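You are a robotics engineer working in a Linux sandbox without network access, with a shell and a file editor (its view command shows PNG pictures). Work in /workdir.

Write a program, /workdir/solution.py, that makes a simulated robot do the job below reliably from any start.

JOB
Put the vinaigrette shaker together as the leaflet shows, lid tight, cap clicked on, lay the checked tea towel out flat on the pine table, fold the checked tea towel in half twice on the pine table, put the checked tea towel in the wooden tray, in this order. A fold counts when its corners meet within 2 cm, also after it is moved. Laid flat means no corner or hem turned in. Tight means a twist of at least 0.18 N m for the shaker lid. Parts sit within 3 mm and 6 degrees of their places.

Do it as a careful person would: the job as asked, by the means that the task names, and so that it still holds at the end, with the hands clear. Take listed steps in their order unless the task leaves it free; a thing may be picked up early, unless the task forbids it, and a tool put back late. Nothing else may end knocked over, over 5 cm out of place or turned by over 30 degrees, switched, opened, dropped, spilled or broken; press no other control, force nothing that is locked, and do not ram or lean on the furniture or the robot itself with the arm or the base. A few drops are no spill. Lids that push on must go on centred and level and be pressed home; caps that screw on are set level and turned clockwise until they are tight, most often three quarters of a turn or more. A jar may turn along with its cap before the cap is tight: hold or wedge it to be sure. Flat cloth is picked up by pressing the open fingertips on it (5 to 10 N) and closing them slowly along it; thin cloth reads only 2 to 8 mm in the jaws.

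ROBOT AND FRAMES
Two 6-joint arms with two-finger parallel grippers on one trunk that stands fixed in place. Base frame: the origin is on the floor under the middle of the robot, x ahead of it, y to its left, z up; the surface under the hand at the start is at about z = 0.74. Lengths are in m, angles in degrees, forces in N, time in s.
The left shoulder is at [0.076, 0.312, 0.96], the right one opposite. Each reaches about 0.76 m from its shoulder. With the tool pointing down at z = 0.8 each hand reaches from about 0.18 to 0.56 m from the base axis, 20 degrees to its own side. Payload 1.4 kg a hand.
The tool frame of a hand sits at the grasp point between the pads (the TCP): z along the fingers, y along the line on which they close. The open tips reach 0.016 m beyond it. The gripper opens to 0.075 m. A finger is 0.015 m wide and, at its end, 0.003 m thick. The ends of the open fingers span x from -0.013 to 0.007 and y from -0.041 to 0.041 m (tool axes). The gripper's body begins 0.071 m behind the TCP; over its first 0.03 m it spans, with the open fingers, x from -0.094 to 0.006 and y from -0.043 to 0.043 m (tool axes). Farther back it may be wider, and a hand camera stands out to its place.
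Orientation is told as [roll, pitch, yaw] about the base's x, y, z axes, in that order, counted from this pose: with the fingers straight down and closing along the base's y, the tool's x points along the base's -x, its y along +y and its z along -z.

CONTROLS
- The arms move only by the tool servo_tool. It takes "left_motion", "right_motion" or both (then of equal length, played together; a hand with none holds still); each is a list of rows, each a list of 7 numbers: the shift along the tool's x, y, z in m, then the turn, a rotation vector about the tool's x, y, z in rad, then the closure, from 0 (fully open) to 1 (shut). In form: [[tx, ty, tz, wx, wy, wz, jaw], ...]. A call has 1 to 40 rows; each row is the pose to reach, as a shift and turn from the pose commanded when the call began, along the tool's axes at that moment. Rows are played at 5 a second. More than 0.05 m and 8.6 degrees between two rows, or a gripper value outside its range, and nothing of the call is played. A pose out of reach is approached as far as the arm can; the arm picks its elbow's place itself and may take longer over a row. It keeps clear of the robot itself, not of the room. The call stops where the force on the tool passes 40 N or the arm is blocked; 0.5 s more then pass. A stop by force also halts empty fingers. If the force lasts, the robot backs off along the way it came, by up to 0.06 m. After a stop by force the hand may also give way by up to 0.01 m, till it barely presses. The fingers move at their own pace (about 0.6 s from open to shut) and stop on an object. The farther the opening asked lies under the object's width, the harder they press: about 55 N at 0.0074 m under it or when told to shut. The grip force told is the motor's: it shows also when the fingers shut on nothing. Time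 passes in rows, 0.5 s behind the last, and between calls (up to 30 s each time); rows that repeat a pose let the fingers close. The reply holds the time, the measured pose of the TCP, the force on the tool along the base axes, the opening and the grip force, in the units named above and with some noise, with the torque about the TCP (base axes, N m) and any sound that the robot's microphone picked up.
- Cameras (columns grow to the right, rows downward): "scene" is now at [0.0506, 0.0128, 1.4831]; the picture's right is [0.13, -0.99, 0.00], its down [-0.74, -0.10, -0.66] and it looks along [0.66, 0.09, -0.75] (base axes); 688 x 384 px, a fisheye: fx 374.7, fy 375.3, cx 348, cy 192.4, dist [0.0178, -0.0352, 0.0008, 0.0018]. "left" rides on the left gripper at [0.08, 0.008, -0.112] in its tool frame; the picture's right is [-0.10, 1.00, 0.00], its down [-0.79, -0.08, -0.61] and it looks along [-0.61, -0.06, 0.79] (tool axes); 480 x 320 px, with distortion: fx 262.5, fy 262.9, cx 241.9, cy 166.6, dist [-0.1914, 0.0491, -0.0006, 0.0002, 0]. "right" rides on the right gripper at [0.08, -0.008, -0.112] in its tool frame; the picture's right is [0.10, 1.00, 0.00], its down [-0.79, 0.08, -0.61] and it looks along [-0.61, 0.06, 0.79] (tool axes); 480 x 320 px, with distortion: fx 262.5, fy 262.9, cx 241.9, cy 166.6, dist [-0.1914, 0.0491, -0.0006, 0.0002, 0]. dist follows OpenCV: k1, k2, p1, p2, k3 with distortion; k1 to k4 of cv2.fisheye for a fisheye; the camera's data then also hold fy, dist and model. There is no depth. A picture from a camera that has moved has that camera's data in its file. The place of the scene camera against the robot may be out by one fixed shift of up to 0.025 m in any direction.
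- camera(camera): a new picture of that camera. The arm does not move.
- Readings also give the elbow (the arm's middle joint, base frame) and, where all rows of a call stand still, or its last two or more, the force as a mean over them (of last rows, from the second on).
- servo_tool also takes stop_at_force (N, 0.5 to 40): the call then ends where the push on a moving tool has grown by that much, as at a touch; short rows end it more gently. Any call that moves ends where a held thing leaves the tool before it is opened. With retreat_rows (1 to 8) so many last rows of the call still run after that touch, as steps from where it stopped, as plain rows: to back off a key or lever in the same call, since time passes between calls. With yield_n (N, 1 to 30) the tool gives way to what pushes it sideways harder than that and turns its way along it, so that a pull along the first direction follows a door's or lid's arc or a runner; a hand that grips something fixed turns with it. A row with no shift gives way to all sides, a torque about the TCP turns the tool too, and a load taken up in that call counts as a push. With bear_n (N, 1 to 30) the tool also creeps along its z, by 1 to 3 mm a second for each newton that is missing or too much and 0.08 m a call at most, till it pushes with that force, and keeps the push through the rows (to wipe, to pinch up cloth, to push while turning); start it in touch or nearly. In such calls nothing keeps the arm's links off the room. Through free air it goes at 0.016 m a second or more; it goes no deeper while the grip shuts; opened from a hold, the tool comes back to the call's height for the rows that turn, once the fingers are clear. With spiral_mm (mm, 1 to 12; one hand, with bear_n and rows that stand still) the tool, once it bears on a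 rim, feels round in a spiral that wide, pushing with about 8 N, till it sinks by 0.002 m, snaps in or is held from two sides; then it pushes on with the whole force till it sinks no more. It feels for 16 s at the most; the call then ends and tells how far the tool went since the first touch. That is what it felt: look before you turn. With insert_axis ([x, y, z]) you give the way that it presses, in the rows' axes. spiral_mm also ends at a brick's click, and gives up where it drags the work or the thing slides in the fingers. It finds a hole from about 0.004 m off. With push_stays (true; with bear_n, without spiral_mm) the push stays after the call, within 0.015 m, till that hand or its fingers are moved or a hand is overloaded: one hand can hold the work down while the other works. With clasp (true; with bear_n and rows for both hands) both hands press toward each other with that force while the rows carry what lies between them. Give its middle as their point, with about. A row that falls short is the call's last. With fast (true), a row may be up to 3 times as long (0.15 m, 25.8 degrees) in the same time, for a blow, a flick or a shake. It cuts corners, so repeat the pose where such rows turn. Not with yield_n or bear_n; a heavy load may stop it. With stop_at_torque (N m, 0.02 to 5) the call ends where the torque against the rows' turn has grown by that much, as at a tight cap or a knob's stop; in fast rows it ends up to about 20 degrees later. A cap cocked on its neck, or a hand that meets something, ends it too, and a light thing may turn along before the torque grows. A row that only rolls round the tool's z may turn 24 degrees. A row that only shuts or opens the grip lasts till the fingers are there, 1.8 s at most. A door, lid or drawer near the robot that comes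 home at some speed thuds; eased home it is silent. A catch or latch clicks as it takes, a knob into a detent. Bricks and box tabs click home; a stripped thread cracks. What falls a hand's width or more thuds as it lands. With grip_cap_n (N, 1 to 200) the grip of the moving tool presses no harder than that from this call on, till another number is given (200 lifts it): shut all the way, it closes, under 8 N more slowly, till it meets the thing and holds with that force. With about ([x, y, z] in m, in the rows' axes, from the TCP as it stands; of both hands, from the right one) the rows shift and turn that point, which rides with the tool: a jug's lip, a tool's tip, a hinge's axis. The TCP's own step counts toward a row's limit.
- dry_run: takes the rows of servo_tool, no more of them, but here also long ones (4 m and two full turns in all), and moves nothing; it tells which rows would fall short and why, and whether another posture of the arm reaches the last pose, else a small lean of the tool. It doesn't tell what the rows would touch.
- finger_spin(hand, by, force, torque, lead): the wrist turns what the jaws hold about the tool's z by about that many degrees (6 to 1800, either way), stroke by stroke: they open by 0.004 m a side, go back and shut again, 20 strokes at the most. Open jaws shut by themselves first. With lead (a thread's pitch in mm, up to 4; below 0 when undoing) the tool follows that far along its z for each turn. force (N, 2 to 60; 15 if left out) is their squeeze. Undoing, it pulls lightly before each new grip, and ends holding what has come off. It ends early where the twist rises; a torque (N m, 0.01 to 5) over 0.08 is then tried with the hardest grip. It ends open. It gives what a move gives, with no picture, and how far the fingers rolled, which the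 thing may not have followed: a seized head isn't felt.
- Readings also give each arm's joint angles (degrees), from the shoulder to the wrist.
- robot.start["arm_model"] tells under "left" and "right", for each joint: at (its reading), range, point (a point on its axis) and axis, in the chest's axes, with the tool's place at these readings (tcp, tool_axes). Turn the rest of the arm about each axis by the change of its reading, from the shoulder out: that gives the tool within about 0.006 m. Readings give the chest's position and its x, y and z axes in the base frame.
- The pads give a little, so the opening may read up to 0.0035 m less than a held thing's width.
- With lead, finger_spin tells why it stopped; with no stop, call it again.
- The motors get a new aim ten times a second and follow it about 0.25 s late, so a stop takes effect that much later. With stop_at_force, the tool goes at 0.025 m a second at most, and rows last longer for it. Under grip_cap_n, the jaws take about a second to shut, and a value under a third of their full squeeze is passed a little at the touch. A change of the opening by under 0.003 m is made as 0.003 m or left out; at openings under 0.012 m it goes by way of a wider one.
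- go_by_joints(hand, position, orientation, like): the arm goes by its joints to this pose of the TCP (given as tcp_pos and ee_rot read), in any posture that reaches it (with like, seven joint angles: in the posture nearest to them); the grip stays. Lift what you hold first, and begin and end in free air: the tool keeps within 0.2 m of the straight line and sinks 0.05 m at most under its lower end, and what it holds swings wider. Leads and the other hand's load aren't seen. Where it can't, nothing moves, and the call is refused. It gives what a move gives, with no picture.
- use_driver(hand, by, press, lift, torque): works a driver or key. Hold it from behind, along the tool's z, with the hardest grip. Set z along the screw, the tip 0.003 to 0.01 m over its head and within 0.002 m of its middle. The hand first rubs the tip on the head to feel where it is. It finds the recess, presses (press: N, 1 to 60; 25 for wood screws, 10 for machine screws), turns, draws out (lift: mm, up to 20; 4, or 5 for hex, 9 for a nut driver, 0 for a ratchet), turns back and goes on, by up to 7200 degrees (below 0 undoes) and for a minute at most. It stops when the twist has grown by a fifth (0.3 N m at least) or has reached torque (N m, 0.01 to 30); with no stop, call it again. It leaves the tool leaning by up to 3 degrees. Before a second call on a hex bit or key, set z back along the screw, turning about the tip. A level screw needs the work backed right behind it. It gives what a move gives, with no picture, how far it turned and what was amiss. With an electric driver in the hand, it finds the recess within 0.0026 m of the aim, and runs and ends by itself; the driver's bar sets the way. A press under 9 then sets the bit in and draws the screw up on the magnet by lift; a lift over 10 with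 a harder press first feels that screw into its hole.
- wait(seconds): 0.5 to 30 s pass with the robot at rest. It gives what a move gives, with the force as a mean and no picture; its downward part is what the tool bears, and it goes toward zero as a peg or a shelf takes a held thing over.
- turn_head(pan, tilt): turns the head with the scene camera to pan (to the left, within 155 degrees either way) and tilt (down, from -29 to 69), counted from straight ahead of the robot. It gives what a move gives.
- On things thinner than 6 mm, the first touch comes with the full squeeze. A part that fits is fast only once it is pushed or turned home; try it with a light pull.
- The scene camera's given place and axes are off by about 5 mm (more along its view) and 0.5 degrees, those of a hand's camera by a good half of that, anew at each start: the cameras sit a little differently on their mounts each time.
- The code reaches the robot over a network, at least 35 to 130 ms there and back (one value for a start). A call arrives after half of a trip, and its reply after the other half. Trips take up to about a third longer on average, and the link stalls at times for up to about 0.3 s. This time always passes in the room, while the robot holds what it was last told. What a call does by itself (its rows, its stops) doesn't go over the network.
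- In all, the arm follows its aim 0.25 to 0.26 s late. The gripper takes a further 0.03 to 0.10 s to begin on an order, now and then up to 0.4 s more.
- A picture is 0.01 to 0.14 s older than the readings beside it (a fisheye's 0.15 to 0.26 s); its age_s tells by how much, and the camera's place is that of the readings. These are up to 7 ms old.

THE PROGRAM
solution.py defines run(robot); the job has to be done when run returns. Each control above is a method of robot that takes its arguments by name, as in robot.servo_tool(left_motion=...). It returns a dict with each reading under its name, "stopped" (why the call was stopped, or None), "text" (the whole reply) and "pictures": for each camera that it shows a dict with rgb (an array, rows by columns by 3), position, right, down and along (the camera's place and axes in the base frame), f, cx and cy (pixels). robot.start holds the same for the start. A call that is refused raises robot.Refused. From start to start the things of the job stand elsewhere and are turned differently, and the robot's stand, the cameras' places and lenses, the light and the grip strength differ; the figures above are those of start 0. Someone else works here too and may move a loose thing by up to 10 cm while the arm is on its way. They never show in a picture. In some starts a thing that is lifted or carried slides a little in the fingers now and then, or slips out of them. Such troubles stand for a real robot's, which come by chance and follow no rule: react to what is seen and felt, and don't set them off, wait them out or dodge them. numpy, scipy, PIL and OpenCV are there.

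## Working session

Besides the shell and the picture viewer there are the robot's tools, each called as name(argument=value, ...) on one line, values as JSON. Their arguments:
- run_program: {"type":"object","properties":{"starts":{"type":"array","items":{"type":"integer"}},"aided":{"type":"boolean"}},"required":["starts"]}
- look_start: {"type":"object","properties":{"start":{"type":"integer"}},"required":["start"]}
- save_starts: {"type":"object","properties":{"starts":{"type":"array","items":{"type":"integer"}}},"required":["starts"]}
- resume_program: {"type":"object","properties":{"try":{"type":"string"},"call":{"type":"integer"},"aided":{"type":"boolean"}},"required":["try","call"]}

Start 0 reads:
time: 0.0
left_tcp_pos: [0.2547, 0.4745, 1.0064]
left_ee_rot: [0.5, 0.6, 0.8]
left_force: [-0.1, 0.4, 0.0]
left_torque: [0.0, 0.01, 0.0]
left_opening: 0.0749
left_grip_force: 0.1
left_joint angles: [-35.8, 5.6, 0.0, 92.8, 81.8, 90.7, -35.1]
left_elbow: [0.0973, 0.3272, 1.2229]
right_tcp_pos: [0.3013, -0.1457, 1.0096]
right_ee_rot: [-0.3, -0.4, 0.8]
right_force: [-0.6, -0.1, -0.6]
right_torque: [0.0, -0.01, -0.02]
right_opening: 0.0749
right_grip_force: 0.0
right_joint angles: [28.7, 11.7, 0.0, 84.9, 83.3, 90.5, 28.0]
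right_elbow: [0.1251, -0.265, 1.219]
chest position: [0.0, 0.0001, 0.96]
chest axes: [[1.0, 0.0004, 0.0], [-0.0004, 1.0, 0.0], [0.0, 0.0, 1.0]]
head pan, tilt: [7.5, 48.3]
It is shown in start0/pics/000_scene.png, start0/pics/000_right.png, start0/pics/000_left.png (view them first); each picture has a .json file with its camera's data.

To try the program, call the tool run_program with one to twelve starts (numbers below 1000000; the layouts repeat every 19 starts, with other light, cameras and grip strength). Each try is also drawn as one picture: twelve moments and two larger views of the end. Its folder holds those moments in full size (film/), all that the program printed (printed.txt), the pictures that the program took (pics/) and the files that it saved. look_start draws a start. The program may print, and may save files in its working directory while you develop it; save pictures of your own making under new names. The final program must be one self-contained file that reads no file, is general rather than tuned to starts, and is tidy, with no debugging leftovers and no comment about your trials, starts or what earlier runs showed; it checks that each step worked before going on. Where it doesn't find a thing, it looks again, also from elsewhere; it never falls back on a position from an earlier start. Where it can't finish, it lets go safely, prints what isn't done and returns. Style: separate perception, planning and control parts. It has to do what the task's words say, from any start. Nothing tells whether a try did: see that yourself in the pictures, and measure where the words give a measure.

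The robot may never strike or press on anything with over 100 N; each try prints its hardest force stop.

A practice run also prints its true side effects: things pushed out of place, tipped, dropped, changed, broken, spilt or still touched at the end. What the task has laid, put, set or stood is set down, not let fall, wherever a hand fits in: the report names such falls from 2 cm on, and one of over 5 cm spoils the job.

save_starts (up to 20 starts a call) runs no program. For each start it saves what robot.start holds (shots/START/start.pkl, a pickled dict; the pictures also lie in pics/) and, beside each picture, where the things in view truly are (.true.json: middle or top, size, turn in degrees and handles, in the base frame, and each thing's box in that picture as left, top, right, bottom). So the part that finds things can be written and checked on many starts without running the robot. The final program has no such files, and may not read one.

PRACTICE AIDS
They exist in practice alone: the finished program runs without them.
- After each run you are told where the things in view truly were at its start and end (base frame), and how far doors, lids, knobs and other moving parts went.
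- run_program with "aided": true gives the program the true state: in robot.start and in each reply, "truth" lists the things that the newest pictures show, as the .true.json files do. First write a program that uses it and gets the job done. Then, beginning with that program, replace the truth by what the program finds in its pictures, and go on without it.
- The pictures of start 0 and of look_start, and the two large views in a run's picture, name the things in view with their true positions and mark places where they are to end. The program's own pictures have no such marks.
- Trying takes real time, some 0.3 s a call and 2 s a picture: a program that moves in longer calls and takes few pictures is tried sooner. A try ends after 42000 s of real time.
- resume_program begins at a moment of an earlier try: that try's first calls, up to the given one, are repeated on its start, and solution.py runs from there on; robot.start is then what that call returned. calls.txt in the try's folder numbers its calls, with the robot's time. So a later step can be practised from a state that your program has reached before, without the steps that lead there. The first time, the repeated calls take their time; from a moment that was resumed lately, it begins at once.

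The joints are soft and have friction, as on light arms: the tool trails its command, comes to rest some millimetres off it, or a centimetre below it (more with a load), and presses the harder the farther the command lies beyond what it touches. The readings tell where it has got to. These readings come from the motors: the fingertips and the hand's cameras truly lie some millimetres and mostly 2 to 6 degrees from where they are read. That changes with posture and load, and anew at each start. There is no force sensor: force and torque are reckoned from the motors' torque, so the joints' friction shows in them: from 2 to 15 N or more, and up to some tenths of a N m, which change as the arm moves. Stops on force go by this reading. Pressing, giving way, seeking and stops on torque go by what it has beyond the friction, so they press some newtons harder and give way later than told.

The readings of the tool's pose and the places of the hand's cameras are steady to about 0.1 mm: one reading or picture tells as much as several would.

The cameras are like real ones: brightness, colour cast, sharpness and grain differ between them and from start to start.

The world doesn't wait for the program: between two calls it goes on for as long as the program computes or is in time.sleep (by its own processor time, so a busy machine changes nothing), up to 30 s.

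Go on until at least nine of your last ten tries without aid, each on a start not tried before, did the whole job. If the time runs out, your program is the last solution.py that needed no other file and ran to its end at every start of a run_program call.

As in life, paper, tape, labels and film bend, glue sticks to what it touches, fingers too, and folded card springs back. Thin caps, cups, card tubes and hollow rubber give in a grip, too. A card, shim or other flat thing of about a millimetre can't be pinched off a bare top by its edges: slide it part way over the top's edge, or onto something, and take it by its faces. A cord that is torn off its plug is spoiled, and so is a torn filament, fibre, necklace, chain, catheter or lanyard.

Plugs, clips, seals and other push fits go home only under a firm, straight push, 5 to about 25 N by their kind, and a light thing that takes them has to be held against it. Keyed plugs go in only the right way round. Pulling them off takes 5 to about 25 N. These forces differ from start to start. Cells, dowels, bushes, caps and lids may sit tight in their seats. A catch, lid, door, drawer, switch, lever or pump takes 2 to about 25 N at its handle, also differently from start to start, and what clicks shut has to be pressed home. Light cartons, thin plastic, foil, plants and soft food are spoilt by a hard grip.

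```bash
cd /workdir; ls -laR . | head -50; cat start0/pics/*.json; nproc; free -g; python3 -c "import sys, numpy, scipy, cv2, PIL; print(sys.version, numpy.__version__, scipy.__version__, cv2.__version__)"; pip list 2>/dev/null
```

```text
.:
total 16
drwxr-xr-x  4 agent agent 4096 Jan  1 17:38 .
drwxr-xr-x 22 root  root  4096 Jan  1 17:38 ..
drwxr-xr-x  2 agent agent 4096 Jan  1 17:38 pics
drwxr-xr-x  3 agent agent 4096 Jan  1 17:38 start0

./pics:
total 8
drwxr-xr-x 2 agent agent 4096 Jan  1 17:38 .
drwxr-xr-x 4 agent agent 4096 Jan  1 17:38 ..

./start0:
total 12
drwxr-xr-x 3 agent agent 4096 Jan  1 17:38 .
drwxr-xr-x 4 agent agent 4096 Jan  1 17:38 ..
drwxr-xr-x 2 agent agent 4096 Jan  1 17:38 pics

./start0/pics:
total 808
drwxr-xr-x 2 agent agent   4096 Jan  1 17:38 .
drwxr-xr-x 3 agent agent   4096 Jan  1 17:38 ..
-rw-r--r-- 1 agent agent    276 Jan  1  1970 000_left.json
-rw-r--r-- 1 agent agent 203141 Jan  1  1970 000_left.png
-rw-r--r-- 1 agent agent    279 Jan  1  1970 000_right.json
-rw-r--r-- 1 agent agent 227813 Jan  1  1970 000_right.png
-rw-r--r-- 1 agent agent    274 Jan  1  1970 000_scene.json
-rw-r--r-- 1 agent agent 369254 Jan  1  1970 000_scene.png
{"position": [0.1756, 0.4802, 1.1174], "right": [0.0827, 0.9966, 0.0078], "down": [0.7949, -0.0707, 0.6026], "along": [0.601, -0.0437, -0.798], "f": 262.5, "cx": 241.9, "cy": 166.6, "fy": 262.9, "dist": [-0.1914, 0.0491, -0.0006, 0.0002, 0], "model": "radial", "age_s": 0.112}{"position": [0.2198, -0.1541, 1.1203], "right": [-0.1119, 0.9937, -0.0063], "down": [0.7817, 0.0919, 0.6168], "along": [0.6136, 0.0641, -0.7871], "f": 262.5, "cx": 241.9, "cy": 166.6, "fy": 262.9, "dist": [-0.1914, 0.0491, -0.0006, 0.0002, 0], "model": "radial", "age_s": 0.105}{"position": [0.0506, 0.0128, 1.4831], "right": [0.1316,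 -0.9913, 0.0], "down": [-0.7406, -0.0983, -0.6647], "along": [0.6589, 0.0875, -0.7471], "f": 374.7, "cx": 348.0, "cy": 192.4, "fy": 375.3, "dist": [0.0178, -0.0352, 0.0008, 0.0018], "model": "fisheye", "age_s": 0.181}2
               total        used        free      shared  buff/cache   available
Mem:               3           0           3           0           0           3
Swap:              0           0           0
3.13.15 (main, Aug  5 2026, 12:25:43) [GCC 15.3.0] 2.3.5 1.16.1 4.12.0
```

View /workdir/start0/pics/000_scene.png

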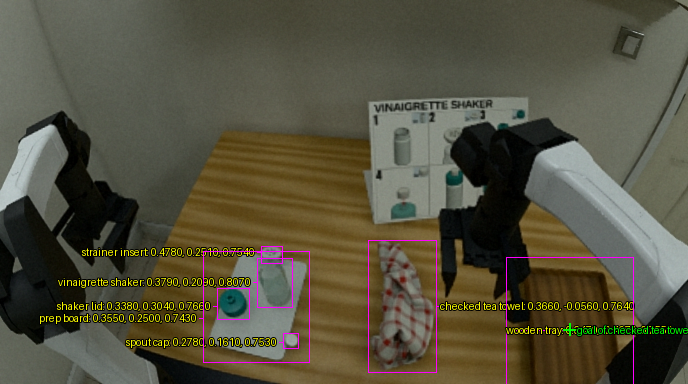

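View /workdir/start0/pics/000_right.png

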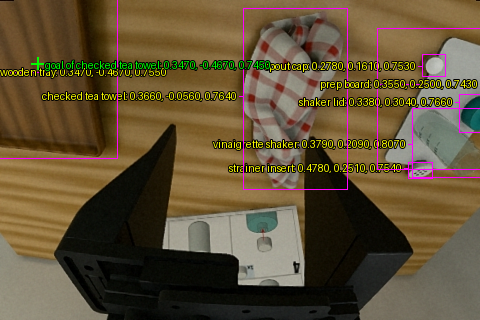

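View /workdir/start0/pics/000_left.png

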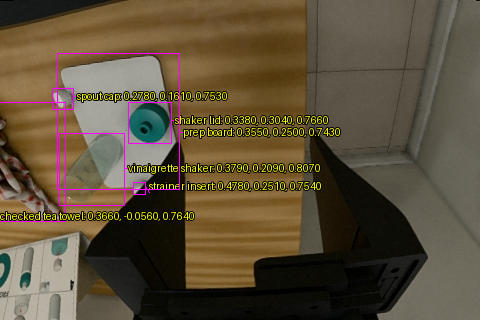

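save_starts(starts=[0,1,2,3,4,5,6,7,8,9,10,11,12,13,14,15,16,17,18])

```text
shots/0: start.pkl, pics/000_scene.true.json, pics/000_right.true.json, pics/000_left.true.json
shots/1: start.pkl, pics/000_scene.true.json, pics/000_right.true.json, pics/000_left.true.json
shots/2: start.pkl, pics/000_scene.true.json, pics/000_right.true.json, pics/000_left.true.json
shots/3: start.pkl, pics/000_scene.true.json, pics/000_right.true.json, pics/000_left.true.json
shots/4: start.pkl, pics/000_scene.true.json, pics/000_right.true.json, pics/000_left.true.json
shots/5: start.pkl, pics/000_scene.true.json, pics/000_right.true.json, pics/000_left.true.json
shots/6: start.pkl, pics/000_scene.true.json, pics/000_right.true.json, pics/000_left.true.json
shots/7: start.pkl, pics/000_scene.true.json, pics/000_right.true.json, pics/000_left.true.json
shots/8: start.pkl, pics/000_scene.true.json, pics/000_right.true.json, pics/000_left.true.json
shots/9: start.pkl, pics/000_scene.true.json, pics/000_right.true.json, pics/000_left.true.json
shots/10: start.pkl, pics/000_scene.true.json, pics/000_right.true.json, pics/000_left.true.json
shots/11: start.pkl, pics/000_scene.true.json, pics/000_right.true.json, pics/000_left.true.json
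shots/12: start.pkl, pics/000_scene.true.json, pics/000_right.true.json, pics/000_left.true.json
shots/13: start.pkl, pics/000_scene.true.json, pics/000_right.true.json, pics/000_left.true.json
shots/14: start.pkl, pics/000_scene.true.json, pics/000_right.true.json, pics/000_left.true.json
shots/15: start.pkl, pics/000_scene.true.json, pics/000_right.true.json, pics/000_left.true.json
shots/16: start.pkl, pics/000_scene.true.json, pics/000_right.true.json, pics/000_left.true.json
shots/17: start.pkl, pics/000_scene.true.json, pics/000_right.true.json, pics/000_left.true.json
shots/18: start.pkl, pics/000_scene.true.json, pics/000_right.true.json, pics/000_left.true.json
```

```bash
cd /workdir; ls -R shots/0; cat shots/0/pics/000_scene.true.json; echo; python3 -c "
import pickle,pprint
s=pickle.load(open('shots/0/start.pkl','rb'))
for k,v in s.items():
    if k=='pictures':
        for c,p in v.items(): print(c,{a:(b if a!='rgb' else b.shape) for a,b in p.items()})
    else: print(k,':',v)
"
```

```text
shots/0:
pics
start.pkl

shots/0/pics:
000_left.json
000_left.png
000_left.true.json
000_right.json
000_right.png
000_right.true.json
000_scene.json
000_scene.png
000_scene.true.json
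{"time_s": 0.0, "things": [{"name": "vinaigrette shaker", "centre": [0.379, 0.209, 0.807], "size": [0.056, 0.056, 0.12], "yaw": 16.0, "tilt": 0, "foot_top_z": [0.747, 0.867], "box": [257, 258, 292, 307]}, {"name": "strainer insert", "centre": [0.478, 0.251, 0.754], "size": [0.049, 0.049, 0.014], "yaw": 120.0, "tilt": 22, "foot_top_z": [0.734, 0.773], "box": [261, 246, 282, 263]}, {"name": "shaker lid", "centre": [0.338, 0.304, 0.766], "size": [0.059, 0.059, 0.038], "yaw": -9.0, "tilt": 0, "foot_top_z": [0.747, 0.785], "box": [217, 288, 249, 319]}, {"name": "spout cap", "centre": [0.278, 0.161, 0.753], "size": [0.027, 0.027, 0.017], "yaw": -159.0, "tilt": 23, "foot_top_z": [0.738, 0.768], "box": [283, 333, 298, 348]}, {"name": "checked tea towel", "centre": [0.366, -0.056, 0.764], "corners": [[0.241, -0.029, 0.741], [0.28, -0.111, 0.742], [0.547, -0.044, 0.758], [0.552, 0.005, 0.744]], "top_z": 0.83, "own_corners": [[0.399, -0.111, 0.741], [0.241, -0.029, 0.741], [0.31, -0.112, 0.751], [0.552, -0.01, 0.741]], "lies_open": 0.16, "box": [368, 240, 436, 372]}, {"name": "pine table", "top": [0.535, -0.1, 0.74], "size": [1.29, 0.79], "yaw": -90.0}, {"name": "linen tray", "top": [0.347, -0.467, 0.745], "size": [0.223, 0.293], "yaw": -91.0}, {"name": "prep board", "centre": [0.355, 0.25, 0.743], "size": [0.17, 0.24, 0.007], "yaw": -92.0, "tilt": 0, "foot_top_z": [0.74, 0.747], "box": [203, 251, 309, 362]}, {"name": "wooden tray", "centre": [0.347, -0.467, 0.755], "size": [0.235, 0.305, 0.03], "yaw": -91.0, "tilt": 0, "foot_top_z": [0.74, 0.77], "box": [506, 257, 633, 409]}]}
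stopped : None
text : time: 0.0
left_tcp_pos: [0.2547, 0.4745, 1.0064]
left_ee_rot: [0.5, 0.6, 0.8]
left_force: [-0.1, 0.4, 0.0]
left_torque: [0.0, 0.01, 0.0]
left_opening: 0.0749
left_grip_force: 0.1
left_joint angles: [-35.8, 5.6, 0.0, 92.8, 81.8, 90.7, -35.1]
left_elbow: [0.0973, 0.3272, 1.2229]
right_tcp_pos: [0.3013, -0.1457, 1.0096]
right_ee_rot: [-0.3, -0.4, 0.8]
right_force: [-0.6, -0.1, -0.6]
right_torque: [0.0, -0.01, -0.02]
right_opening: 0.0749
right_grip_force: 0.0
right_joint angles: [28.7, 11.7, 0.0, 84.9, 83.3, 90.5, 28.0]
right_elbow: [0.1251, -0.265, 1.219]
chest position: [0.0, 0.0001, 0.96]
chest axes: [[1.0, 0.0004, 0.0], [-0.0004, 1.0, 0.0], [0.0, 0.0, 1.0]]
head pan, tilt: [7.5, 48.3]
time : 0.0
left_tcp_pos : [0.2547, 0.4745, 1.0064]
left_ee_rot : [0.5, 0.6, 0.8]
left_force : [-0.1, 0.4, 0.0]
left_torque : [0.0, 0.01, 0.0]
left_opening : 0.0749
left_grip_force : 0.1
left_joint angles : [-35.8, 5.6, 0.0, 92.8, 81.8, 90.7, -35.1]
left_elbow : [0.0973, 0.3272, 1.2229]
right_tcp_pos : [0.3013, -0.1457, 1.0096]
right_ee_rot : [-0.3, -0.4, 0.8]
right_force : [-0.6, -0.1, -0.6]
right_torque : [0.0, -0.01, -0.02]
right_opening : 0.0749
right_grip_force : 0.0
right_joint angles : [28.7, 11.7, 0.0, 84.9, 83.3, 90.5, 28.0]
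right_elbow : [0.1251, -0.265, 1.219]
chest position : [0.0, 0.0001, 0.96]
chest axes : [[1.0, 0.0004, 0.0], [-0.0004, 1.0, 0.0], [0.0, 0.0, 1.0]]
head pan, tilt : [7.5, 48.3]
scene {'position': array([0.0506, 0.0128, 1.4831]), 'right': array([ 0.1316, -0.9913,  0.    ]), 'down': array([-0.7406, -0.0983, -0.6647]), 'along': array([ 0.6589,  0.0875, -0.7471]), 'f': 374.7, 'cx': 348.0, 'cy': 192.4, 'fy': 375.3, 'dist': array([ 0.0178, -0.0352,  0.0008,  0.0018]), 'model': 'fisheye', 'age_s': 0.181, 'rgb': (384, 688, 3)}
right {'position': array([ 0.2198, -0.1541,  1.1203]), 'right': array([-0.1119,  0.9937, -0.0063]), 'down': array([0.7817, 0.0919, 0.6168]), 'along': array([ 0.6136,  0.0641, -0.7871]), 'f': 262.5, 'cx': 241.9, 'cy': 166.6, 'fy': 262.9, 'dist': array([-0.1914,  0.0491, -0.0006,  0.0002,  0.    ]), 'model': 'radial', 'age_s': 0.105, 'rgb': (320, 480, 3)}
left {'position': array([0.1756, 0.4802, 1.1174]), 'right': array([0.0827, 0.9966, 0.0078]), 'down': array([ 0.7949, -0.0707,  0.6026]), 'along': array([ 0.601 , -0.0437, -0.798 ]), 'f': 262.5, 'cx': 241.9, 'cy': 166.6, 'fy': 262.9, 'dist': array([-0.1914,  0.0491, -0.0006,  0.0002,  0.    ]), 'model': 'radial', 'age_s': 0.112, 'rgb': (320, 480, 3)}
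arm_model : {'left': {'at': [-35.83, 5.62, 0.0, 92.79, 81.81, 90.75, -35.06], 'range': [[-148.0, 173.0], [-88.0, 118.0], [0.0, 0.0], [2.0, 175.0], [-88.0, 88.0], [2.0, 178.0], [-118.0, 118.0]], 'point': [[0.06, 0.3, -0.0409], [0.0762, 0.3117, 0.0], [0.0762, 0.3117, 0.0], [0.0972, 0.3268, 0.2627], [0.3008, 0.4738, 0.2862], [0.3326, 0.4968, 0.2121], [0.3002, 0.474, 0.1769]], 'axis': [[0.0, 0.0, -1.0], [-0.5854, 0.8108, 0.0], [0.0, 0.0, 0.0], [-0.5854, 0.8108, 0.0], [-0.5854, 0.8108, 0.0], [0.8108, 0.5854, -0.0039], [0.0107, -0.0083, 0.9999]], 'slides': [False, False, False, False, False, False, False], 'tcp': [0.2548, 0.4745, 0.0464], 'tool_axes': [[-0.9999, -0.0135, 0.0106], [-0.0134, 0.9999, 0.0084], [-0.0107, 0.0083, -0.9999]]}, 'right': {'at': [28.75, 11.69, 0.0, 84.86, 83.26, 90.49, 28.0], 'range': [[-148.0, 173.0], [-88.0, 118.0], [0.0, 0.0], [2.0, 175.0], [-88.0, 88.0], [2.0, 178.0], [-118.0, 118.0]], 'point': [[0.06, -0.3, -0.0409], [0.0775, -0.2904, 0.0], [0.0775, -0.2904, 0.0], [0.1244, -0.2646, 0.2585], [0.3438, -0.1443, 0.2902], [0.3787, -0.1252, 0.2163], [0.3443, -0.1444, 0.1809]], 'axis': [[0.0, 0.0, 1.0], [-0.481, 0.8767, 0.0], [0.0, 0.0, 0.0], [-0.481, 0.8767, 0.0], [-0.481, 0.8767, 0.0], [-0.8767, -0.481, -0.0033], [0.007, -0.006, -1.0]], 'slides': [False, False, False, False, False, False, False], 'tcp': [0.3012, -0.1457, 0.0496], 'tool_axes': [[-0.9999, -0.0131, -0.007], [-0.0131, 0.9999, -0.006], [0.007, -0.006, -1.0]]}}
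```

```bash
cd /workdir; mkdir -p view; python3 -c "
import pickle,numpy as np
from PIL import Image
ims=[pickle.load(open(f'shots/{i}/start.pkl','rb'))['pictures']['scene']['rgb'] for i in range(19)]
ims.append(ims[0]*0)
for k in range(0,20,6):
    sub=ims[k:k+6]
    while len(sub)<6: sub.append(ims[0]*0)
    Image.fromarray(np.vstack([np.hstack(sub[i:i+2]) for i in (0,2,4)])).save(f'view/m{k//6}.png')
"
```

```text
(no output)
```

View /workdir/view/m0.png

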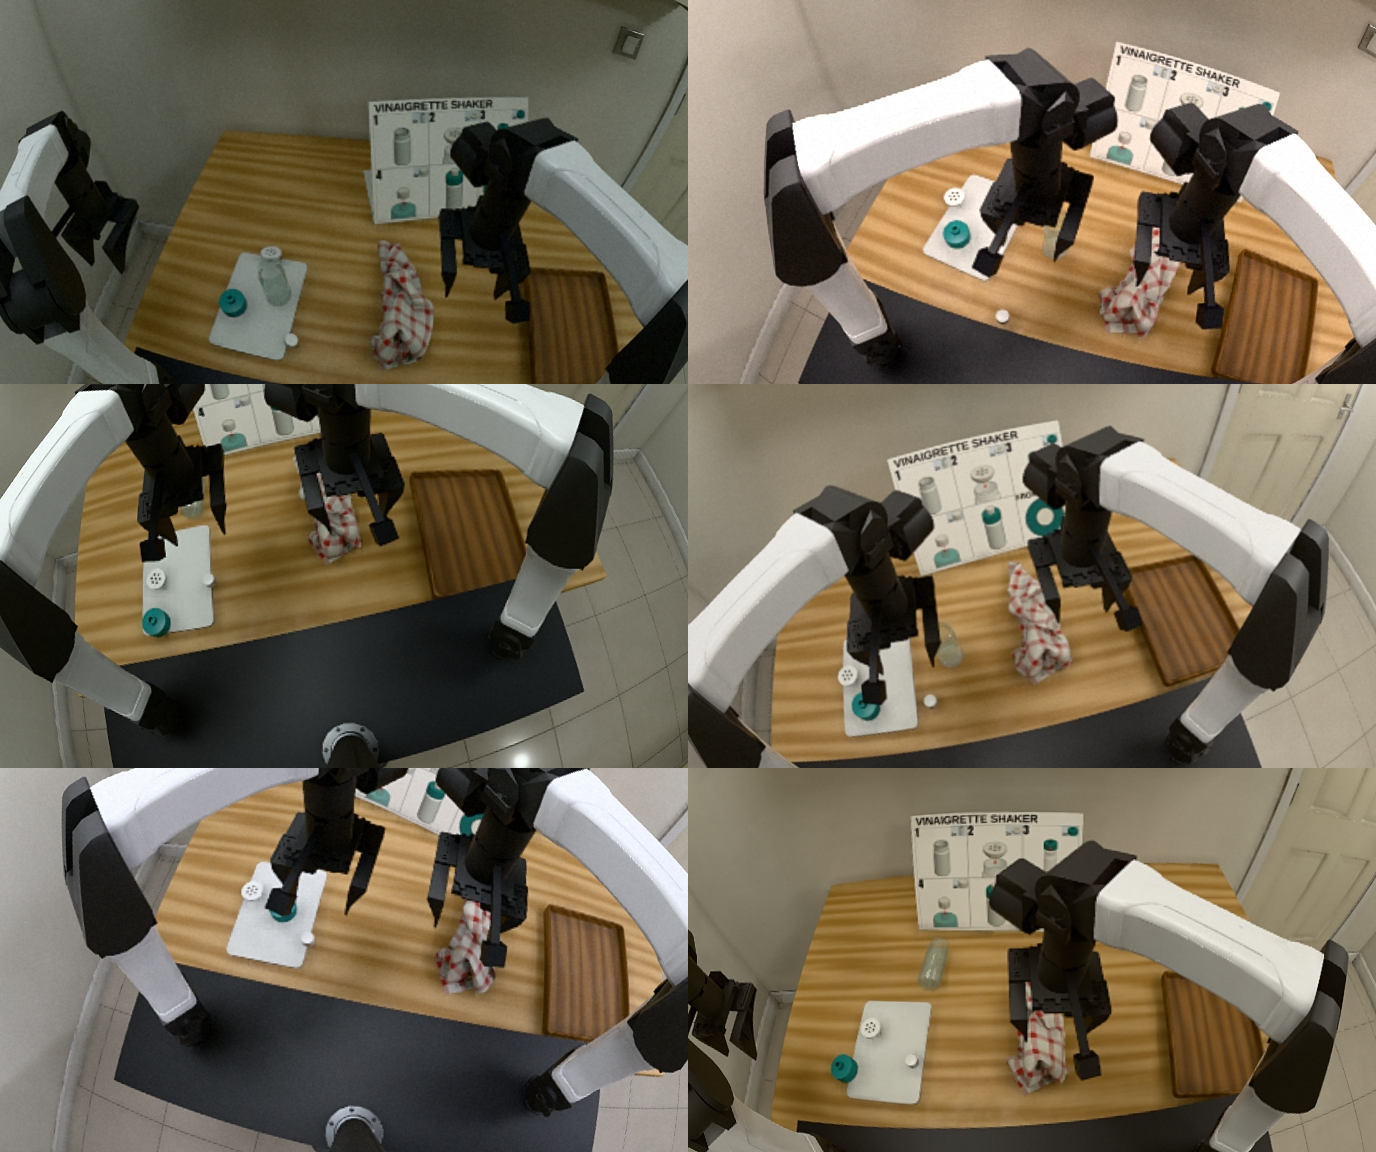

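View /workdir/view/m1.png

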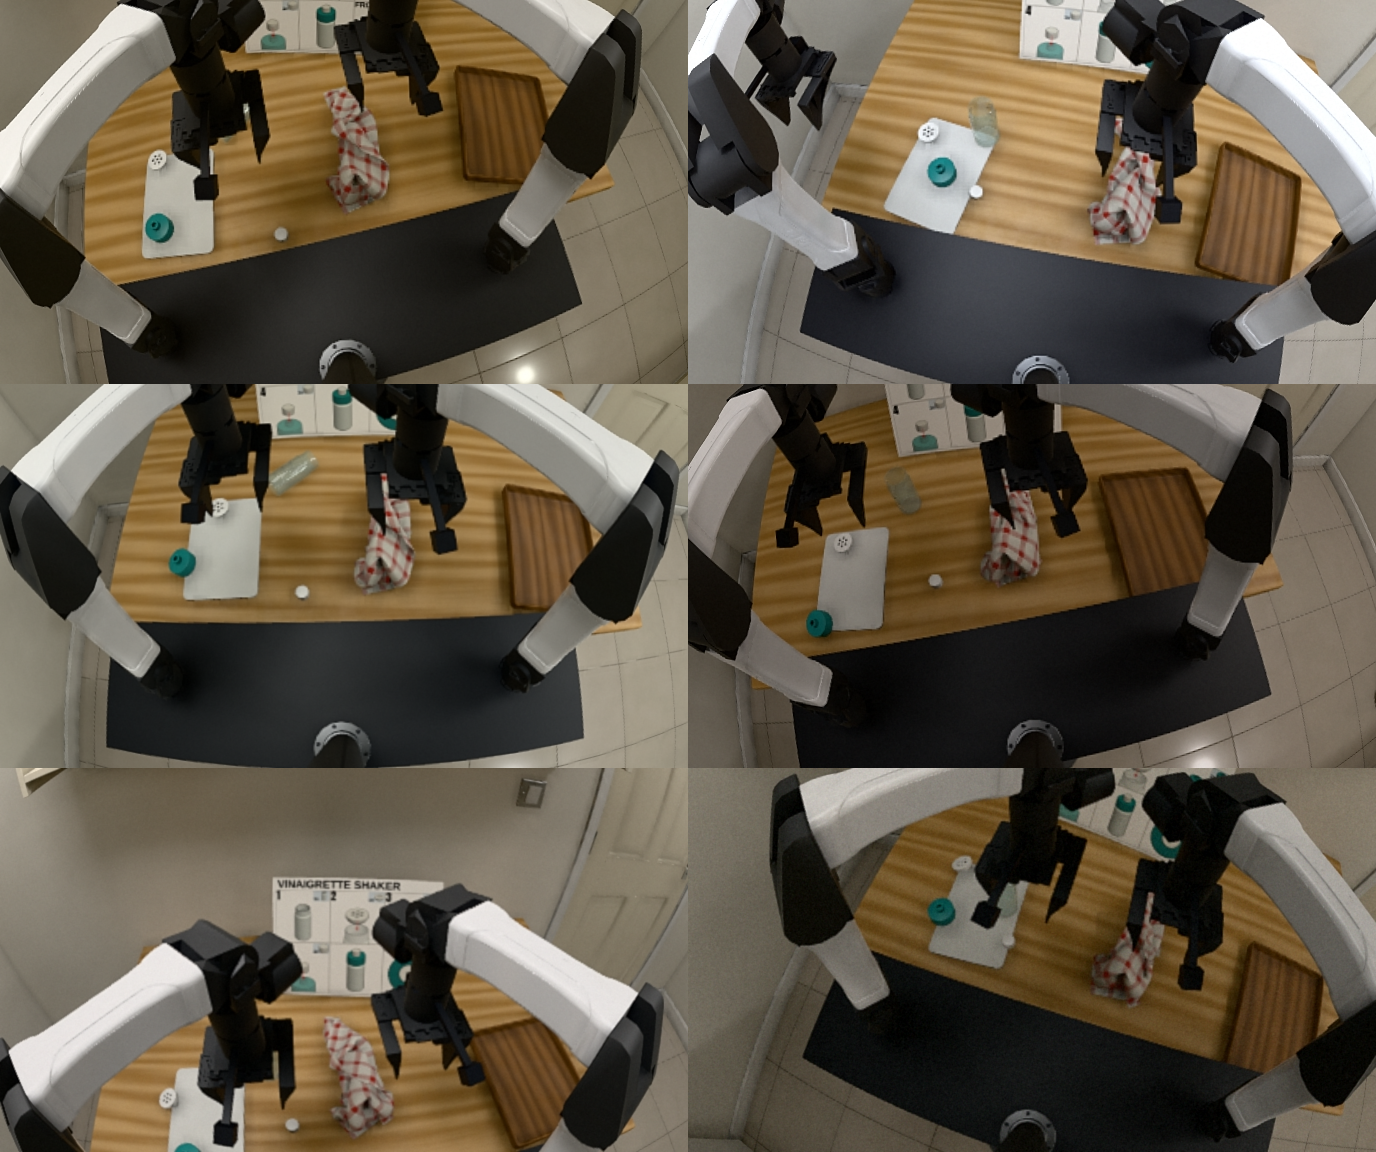

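View /workdir/view/m2.png

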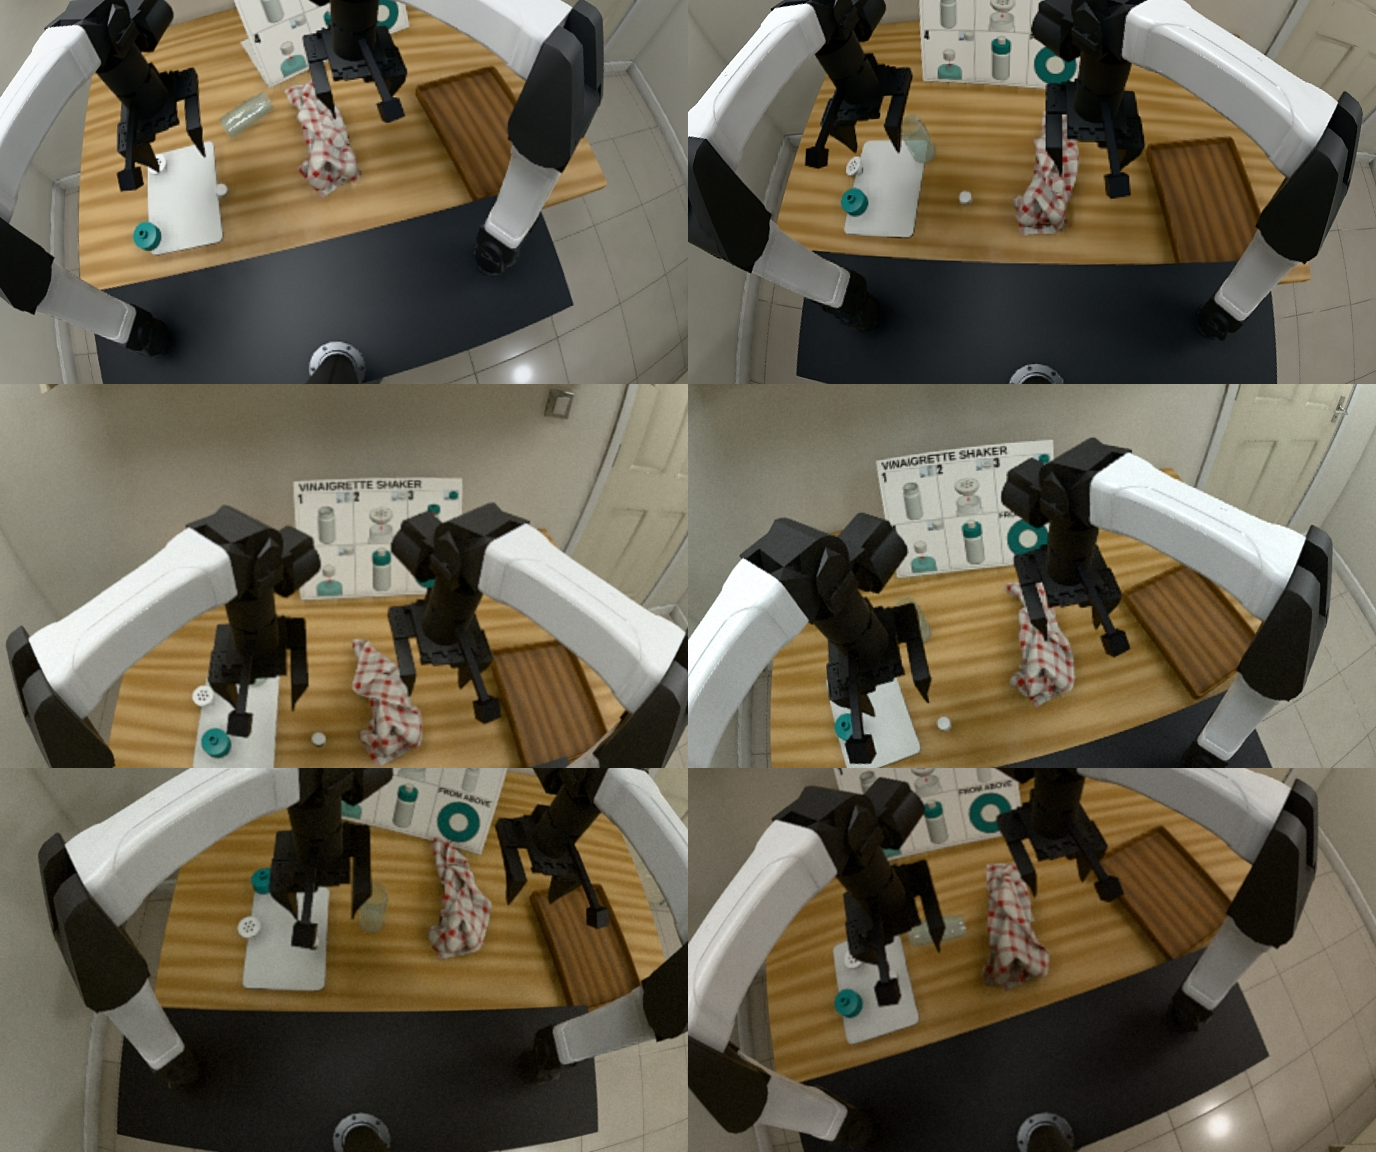

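```bash
cd /workdir; python3 -c "
import json,pickle
for i in range(19):
    T={}
    for c in ('left','right','scene'):
        for t in json.load(open(f'shots/{i}/pics/000_{c}.true.json'))['things']: T[t['name']]=t
    s=pickle.load(open(f'shots/{i}/start.pkl','rb'))
    print('==',i,s['left_tcp_pos'],s['right_tcp_pos'],s['head pan, tilt'])
    for n,t in T.items():
        if n=='linen tray': continue
        print('  ',n[:12],t.get('centre',t.get('top')),t.get('size',''),t.get('yaw',''),t.get('tilt',''),t.get('lies_open',''),t.get('top_z',''))
"
```

```text
== 0 [0.2547, 0.4745, 1.0064] [0.3013, -0.1457, 1.0096] [7.5, 48.3]
   vinaigrette  [0.379, 0.209, 0.807] [0.056, 0.056, 0.12] 16.0 0  
   strainer ins [0.478, 0.251, 0.754] [0.049, 0.049, 0.014] 120.0 22  
   shaker lid [0.338, 0.304, 0.766] [0.059, 0.059, 0.038] -9.0 0  
   spout cap [0.278, 0.161, 0.753] [0.027, 0.027, 0.017] -159.0 23  
   checked tea  [0.366, -0.056, 0.764]    0.16 0.83
   pine table [0.535, -0.1, 0.74] [1.29, 0.79] -90.0   
   prep board [0.355, 0.25, 0.743] [0.17, 0.24, 0.007] -92.0 0  
   wooden tray [0.347, -0.467, 0.755] [0.235, 0.305, 0.03] -91.0 0  
== 1 [0.2531, 0.097, 1.0113] [0.2516, -0.1059, 1.0089] [16.4, 54.6]
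   vinaigrette  [0.393, 0.081, 0.8] [0.056, 0.056, 0.12] 98.0 0  
   strainer ins [0.446, 0.343, 0.754] [0.049, 0.049, 0.014] -79.0 0  
   shaker lid [0.354, 0.296, 0.766] [0.059, 0.059, 0.038] 171.0 0  
   spout cap [0.211, 0.14, 0.748] [0.027, 0.027, 0.017] 157.0 0  
   checked tea  [0.355, -0.118, 0.766]    0.17 0.82
   pine table [0.535, -0.1, 0.74] [1.29, 0.79] -90.0   
   prep board [0.402, 0.265, 0.743] [0.17, 0.24, 0.007] -97.0 0  
   wooden tray [0.325, -0.437, 0.755] [0.235, 0.305, 0.03] -100.0 0  
== 2 [0.2978, 0.1467, 1.0101] [0.2615, -0.076, 1.0102] [-13.4, 68.8]
   vinaigrette  [0.562, 0.237, 0.768] [0.056, 0.056, 0.12] 83.0 90  
   strainer ins [0.364, 0.342, 0.754] [0.049, 0.049, 0.014] 13.0 0  
   shaker lid [0.264, 0.346, 0.766] [0.059, 0.059, 0.038] -23.0 0  
   spout cap [0.333, 0.216, 0.755] [0.027, 0.027, 0.017] -74.0 0  
   checked tea  [0.435, -0.066, 0.766]    0.16 0.824
   pine table [0.535, -0.05, 0.74] [1.29, 0.79] -90.0   
   prep board [0.36, 0.299, 0.743] [0.17, 0.24, 0.007] -93.0 0  
   wooden tray [0.325, -0.364, 0.755] [0.235, 0.305, 0.03] -98.0 0  
== 3 [0.2544, 0.0976, 1.0109] [0.2872, -0.1669, 1.0096] [-13.0, 54.7]
   vinaigrette  [0.383, 0.075, 0.8] [0.056, 0.056, 0.12] 28.0 0  
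   strainer ins [0.372, 0.317, 0.754] [0.049, 0.049, 0.014] -95.0 0  
   shaker lid [0.294, 0.274, 0.766] [0.059, 0.059, 0.038] 91.0 0  
   spout cap [0.286, 0.131, 0.748] [0.027, 0.027, 0.017] -99.0 0  
   checked tea  [0.397, -0.12, 0.766]    0.15 0.825
   pine table [0.535, -0.1, 0.74] [1.29, 0.79] -90.0   
   prep board [0.355, 0.25, 0.743] [0.17, 0.24, 0.007] -90.0 0  
   wooden tray [0.35, -0.468, 0.755] [0.235, 0.305, 0.03] -90.0 0  
== 4 [0.2517, 0.1001, 1.0107] [0.2573, -0.095, 1.0095] [12.1, 68.8]
   vinaigrette  [0.57, 0.222, 0.767] [0.056, 0.056, 0.12] 89.0 90  
   strainer ins [0.386, 0.317, 0.754] [0.049, 0.049, 0.014] -179.0 0  
   shaker lid [0.357, 0.236, 0.766] [0.059, 0.059, 0.038] 172.0 0  
   spout cap [0.298, 0.166, 0.755] [0.027, 0.027, 0.017] 30.0 0  
   checked tea  [0.369, -0.174, 0.766]    0.17 0.817
   pine table [0.535, -0.1, 0.74] [1.29, 0.79] -90.0   
   prep board [0.355, 0.25, 0.743] [0.17, 0.24, 0.007] -90.0 0  
== 5 [0.2367, 0.4921, 1.0068] [0.264, -0.0612, 1.0106] [-4.5, 54.3]
   vinaigrette  [0.568, 0.199, 0.767] [0.056, 0.056, 0.12] 81.0 90  
   strainer ins [0.406, 0.342, 0.754] [0.049, 0.049, 0.014] -126.0 0  
   shaker lid [0.308, 0.396, 0.764] [0.059, 0.059, 0.038] -136.0 11  
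   spout cap [0.326, 0.236, 0.755] [0.027, 0.027, 0.017] -21.0 0  
   checked tea  [0.372, -0.029, 0.764]    0.16 0.824
   pine table [0.535, -0.05, 0.74] [1.29, 0.79] -90.0   
   prep board [0.36, 0.296, 0.743] [0.17, 0.24, 0.007] -94.0 0  
== 6 [0.2607, 0.086, 1.0108] [0.3036, -0.1495, 1.0151] [-14.1, 68.8]
   vinaigrette  [0.508, 0.12, 0.767] [0.056, 0.056, 0.12] 39.0 90  
   strainer ins [0.455, 0.32, 0.754] [0.049, 0.049, 0.014] -33.0 0  
   shaker lid [0.29, 0.324, 0.766] [0.059, 0.059, 0.038] -97.0 0  
   spout cap [0.221, 0.067, 0.748] [0.027, 0.027, 0.017] 73.0 0  
   checked tea  [0.35, -0.117, 0.767]    0.16 0.827
   pine table [0.535, -0.1, 0.74] [1.29, 0.79] -90.0   
   prep board [0.346, 0.282, 0.743] [0.17, 0.24, 0.007] -97.0 0  
   wooden tray [0.353, -0.488, 0.755] [0.235, 0.305, 0.03] -108.0 0  
== 7 [0.2592, 0.4708, 1.0064] [0.2596, -0.0781, 1.0101] [10.5, 68.8]
   vinaigrette  [0.412, 0.199, 0.807] [0.056, 0.056, 0.12] 68.0 0  
   strainer ins [0.397, 0.331, 0.754] [0.049, 0.049, 0.014] -109.0 0  
   shaker lid [0.308, 0.271, 0.766] [0.059, 0.059, 0.038] 86.0 0  
   spout cap [0.28, 0.192, 0.753] [0.027, 0.027, 0.017] -58.0 20  
   checked tea  [0.34, -0.112, 0.767]    0.16 0.831
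   pine table [0.535, -0.1, 0.74] [1.29, 0.79] -90.0   
   prep board [0.312, 0.282, 0.743] [0.17, 0.24, 0.007] -100.0 0  
   wooden tray [0.331, -0.417, 0.755] [0.235, 0.305, 0.03] -102.0 0  
== 8 [0.2998, 0.1457, 1.0102] [0.257, -0.1002, 1.0093] [-1.4, 68.8]
   vinaigrette  [0.536, 0.106, 0.767] [0.056, 0.056, 0.12] 39.0 90  
   strainer ins [0.457, 0.277, 0.754] [0.049, 0.049, 0.014] -48.0 0  
   shaker lid [0.321, 0.347, 0.765] [0.059, 0.059, 0.038] 180.0 13  
   spout cap [0.251, 0.076, 0.748] [0.027, 0.027, 0.017] 106.0 0  
   checked tea  [0.361, -0.098, 0.768]    0.16 0.83
   pine table [0.535, -0.1, 0.74] [1.29, 0.79] -90.0   
   prep board [0.362, 0.258, 0.743] [0.17, 0.24, 0.007] -88.0 0  
== 9 [0.3219, 0.2304, 1.0095] [0.2646, -0.0677, 1.0097] [-11.4, 68.8]
   vinaigrette  [0.513, 0.185, 0.8] [0.056, 0.056, 0.12] -138.0 0  
   strainer ins [0.443, 0.354, 0.754] [0.049, 0.049, 0.014] 168.0 0  
   shaker lid [0.257, 0.418, 0.765] [0.059, 0.059, 0.038] -116.0 13  
   spout cap [0.306, 0.14, 0.748] [0.027, 0.027, 0.017] -28.0 0  
   checked tea  [0.383, -0.037, 0.763]    0.17 0.822
   pine table [0.535, 0.0, 0.74] [1.29, 0.79] -90.0   
   prep board [0.355, 0.339, 0.743] [0.17, 0.24, 0.007] -97.0 0  
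   wooden tray [0.328, -0.369, 0.755] [0.235, 0.305, 0.03] -92.0 0  
== 10 [0.2607, 0.0845, 1.0106] [0.2938, -0.1565, 1.0104] [-7.4, 45.2]
   vinaigrette  [0.458, 0.108, 0.8] [0.056, 0.056, 0.12] -180.0 0  
   strainer ins [0.391, 0.342, 0.752] [0.049, 0.049, 0.014] 60.0 17  
   shaker lid [0.251, 0.28, 0.766] [0.059, 0.059, 0.038] 120.0 0  
   spout cap [0.321, 0.061, 0.748] [0.027, 0.027, 0.017] -24.0 0  
   checked tea  [0.406, -0.083, 0.765]    0.16 0.823
   prep board [0.355, 0.25, 0.743] [0.17, 0.24, 0.007] -90.0 0  
   wooden tray [0.348, -0.493, 0.755] [0.235, 0.305, 0.03] -86.0 0  
== 11 [0.2541, 0.1036, 1.0106] [0.2534, -0.095, 1.0106] [18.2, 68.8]
   vinaigrette  [0.38, 0.198, 0.807] [0.056, 0.056, 0.12] 29.0 0  
   strainer ins [0.457, 0.336, 0.753] [0.049, 0.049, 0.014] 102.0 19  
   shaker lid [0.321, 0.326, 0.766] [0.059, 0.059, 0.038] 98.0 0  
   spout cap [0.302, 0.161, 0.755] [0.027, 0.027, 0.017] 169.0 0  
   checked tea  [0.365, -0.093, 0.767]    0.16 0.82
   pine table [0.535, -0.1, 0.74] [1.29, 0.79] -90.0   
   prep board [0.355, 0.248, 0.743] [0.17, 0.24, 0.007] -86.0 0  
== 12 [0.295, 0.1545, 1.0102] [0.3065, -0.129, 1.0097] [-14.4, 68.8]
   vinaigrette  [0.509, 0.074, 0.767] [0.056, 0.056, 0.12] -155.0 90  
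   strainer ins [0.448, 0.303, 0.754] [0.049, 0.049, 0.014] 159.0 0  
   shaker lid [0.282, 0.337, 0.766] [0.059, 0.059, 0.038] -8.0 0  
   spout cap [0.346, 0.157, 0.753] [0.027, 0.027, 0.017] 35.0 21  
   checked tea  [0.399, -0.082, 0.766]    0.16 0.82
   pine table [0.535, -0.1, 0.74] [1.29, 0.79] -90.0   
   prep board [0.36, 0.251, 0.743] [0.17, 0.24, 0.007] -91.0 0  
   wooden tray [0.352, -0.455, 0.755] [0.235, 0.305, 0.03] -83.0 0  
== 13 [0.2998, 0.2593, 1.0086] [0.2658, -0.0687, 1.0095] [1.9, 65.1]
   vinaigrette  [0.437, 0.268, 0.807] [0.056, 0.056, 0.12] -147.0 0  
   strainer ins [0.399, 0.439, 0.753] [0.049, 0.049, 0.014] 103.0 20  
   shaker lid [0.306, 0.414, 0.766] [0.059, 0.059, 0.038] -23.0 0  
   spout cap [0.327, 0.158, 0.748] [0.027, 0.027, 0.017] -173.0 0  
   checked tea  [0.364, -0.018, 0.769]    0.16 0.83
   pine table [0.535, 0.0, 0.74] [1.29, 0.79] -90.0   
   prep board [0.355, 0.35, 0.743] [0.17, 0.24, 0.007] -90.0 0  
   wooden tray [0.329, -0.378, 0.755] [0.235, 0.305, 0.03] -81.0 0  
== 14 [0.2706, 0.0575, 1.012] [0.2845, -0.1733, 1.0092] [-4.9, 46.0]
   vinaigrette  [0.465, 0.147, 0.807] [0.056, 0.056, 0.12] 35.0 0  
   strainer ins [0.414, 0.263, 0.754] [0.049, 0.049, 0.014] -36.0 0  
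   shaker lid [0.304, 0.223, 0.766] [0.059, 0.059, 0.038] -93.0 0  
   spout cap [0.31, 0.013, 0.748] [0.027, 0.027, 0.017] -18.0 0  
   checked tea  [0.363, -0.129, 0.768]    0.16 0.831
   pine table [0.535, -0.15, 0.74] [1.29, 0.79] -90.0   
   prep board [0.362, 0.185, 0.743] [0.17, 0.24, 0.007] -93.0 0  
   wooden tray [0.32, -0.508, 0.755] [0.235, 0.305, 0.03] -90.0 0  
== 15 [0.2418, 0.1227, 1.0331] [0.3036, -0.1379, 1.0096] [-15.4, 52.7]
   vinaigrette  [0.51, 0.137, 0.8] [0.056, 0.056, 0.12] -5.0 0  
   strainer ins [0.44, 0.343, 0.754] [0.049, 0.049, 0.014] -102.0 0  
   shaker lid [0.313, 0.318, 0.766] [0.059, 0.059, 0.038] -173.0 0  
   spout cap [0.289, 0.113, 0.748] [0.027, 0.027, 0.017] 113.0 0  
   checked tea  [0.403, -0.118, 0.764]    0.17 0.823
   pine table [0.535, -0.1, 0.74] [1.29, 0.79] -90.0   
   prep board [0.344, 0.274, 0.743] [0.17, 0.24, 0.007] -79.0 0  
   wooden tray [0.357, -0.484, 0.755] [0.235, 0.305, 0.03] -79.0 0  
== 16 [0.2683, 0.0579, 1.0115] [0.2982, -0.2613, 1.0089] [0.3, 68.8]
   vinaigrette  [0.387, -0.028, 0.8] [0.056, 0.056, 0.12] 142.0 0  
   strainer ins [0.367, 0.234, 0.754] [0.049, 0.049, 0.014] -14.0 0  
   shaker lid [0.485, 0.213, 0.764] [0.059, 0.059, 0.038] -16.0 10  
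   spout cap [0.331, 0.096, 0.755] [0.027, 0.027, 0.017] 177.0 0  
   checked tea  [0.419, -0.219, 0.763]    0.17 0.826
   pine table [0.535, -0.2, 0.74] [1.29, 0.79] -90.0   
   prep board [0.353, 0.152, 0.743] [0.17, 0.24, 0.007] -91.0 0  
   wooden tray [0.335, -0.552, 0.755] [0.235, 0.305, 0.03] -80.0 0  
== 17 [0.256, 0.0956, 1.0098] [0.2966, -0.1507, 1.0091] [-19.3, 68.8]
   vinaigrette  [0.412, 0.078, 0.767] [0.056, 0.056, 0.12] -9.0 90  
   strainer ins [0.419, 0.279, 0.754] [0.049, 0.049, 0.014] 81.0 0  
   shaker lid [0.32, 0.309, 0.766] [0.059, 0.059, 0.038] -132.0 0  
   spout cap [0.344, 0.199, 0.755] [0.027, 0.027, 0.017] 171.0 0  
   checked tea  [0.355, -0.07, 0.765]    0.18 0.819
   pine table [0.535, -0.1, 0.74] [1.29, 0.79] -90.0   
   prep board [0.355, 0.25, 0.743] [0.17, 0.24, 0.007] -90.0 0  
   wooden tray [0.349, -0.45, 0.755] [0.235, 0.305, 0.03] -76.0 0  
== 18 [0.2717, 0.0292, 1.0113] [0.3179, -0.2368, 1.0101] [-10.6, 45.8]
   vinaigrette  [0.419, 0.075, 0.807] [0.056, 0.056, 0.12] 136.0 0  
   strainer ins [0.47, 0.217, 0.754] [0.049, 0.049, 0.014] -52.0 0  
   shaker lid [0.308, 0.17, 0.766] [0.059, 0.059, 0.038] 96.0 0  
   spout cap [0.291, -0.061, 0.748] [0.027, 0.027, 0.017] 94.0 0  
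   checked tea  [0.359, -0.156, 0.766]    0.16 0.83
   pine table [0.535, -0.2, 0.74] [1.29, 0.79] -90.0   
   prep board [0.355, 0.15, 0.743] [0.17, 0.24, 0.007] -90.0 0  
   wooden tray [0.344, -0.56, 0.755] [0.235, 0.305, 0.03] -75.0 0  
```

```bash
cd /workdir; cat > solution.py <<'EOF'
import numpy as np, pickle, time
from scipy.spatial.transform import Rotation as Rot
R0=np.diag([-1.,1,-1])
def run(robot):
    print([a for a in dir(robot) if not a.startswith('_')])
    print(robot.start.keys())
    print(robot.start.get('truth'))
    r=robot.go_by_joints(hand='left',position=[0.25,0.45,1.05],orientation=[0,0,0]); print(r['text'])
    r=robot.go_by_joints(hand='right',position=[0.25,-0.45,1.05],orientation=[0,0,0]); print(r['text'])
    r=robot.turn_head(pan=0,tilt=45); print(r['text'], r['pictures'].keys())
    r=robot.turn_head(pan=0,tilt=62); print(r['text'], r['pictures'].keys())
    r=robot.camera(camera='scene'); print(r['text'], r['pictures'].keys(), r.keys())
    r=robot.go_by_joints(hand='right',position=[0.50,-0.15,0.98],orientation=[0,-40,0]); print(r['text'])
    r=robot.camera(camera='right'); print(r['text'], r['pictures'].keys())
    r=robot.servo_tool(left_motion=[[0,0,0.02,0,0,0,0],[0,0,0.04,0,0,0,0]]); print(r['text'], r['pictures'].keys(), r.keys())
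    r=robot.dry_run(left_motion=[[-0.5,0,0.02,0,0,0,0],[0,0,0.04,0,0,0,0]]); print(r['text'], r.keys())
    r=robot.wait(seconds=1); print(r['text'], r.keys(), r.get('truth'))
EOF
```

```text
(no output)
```

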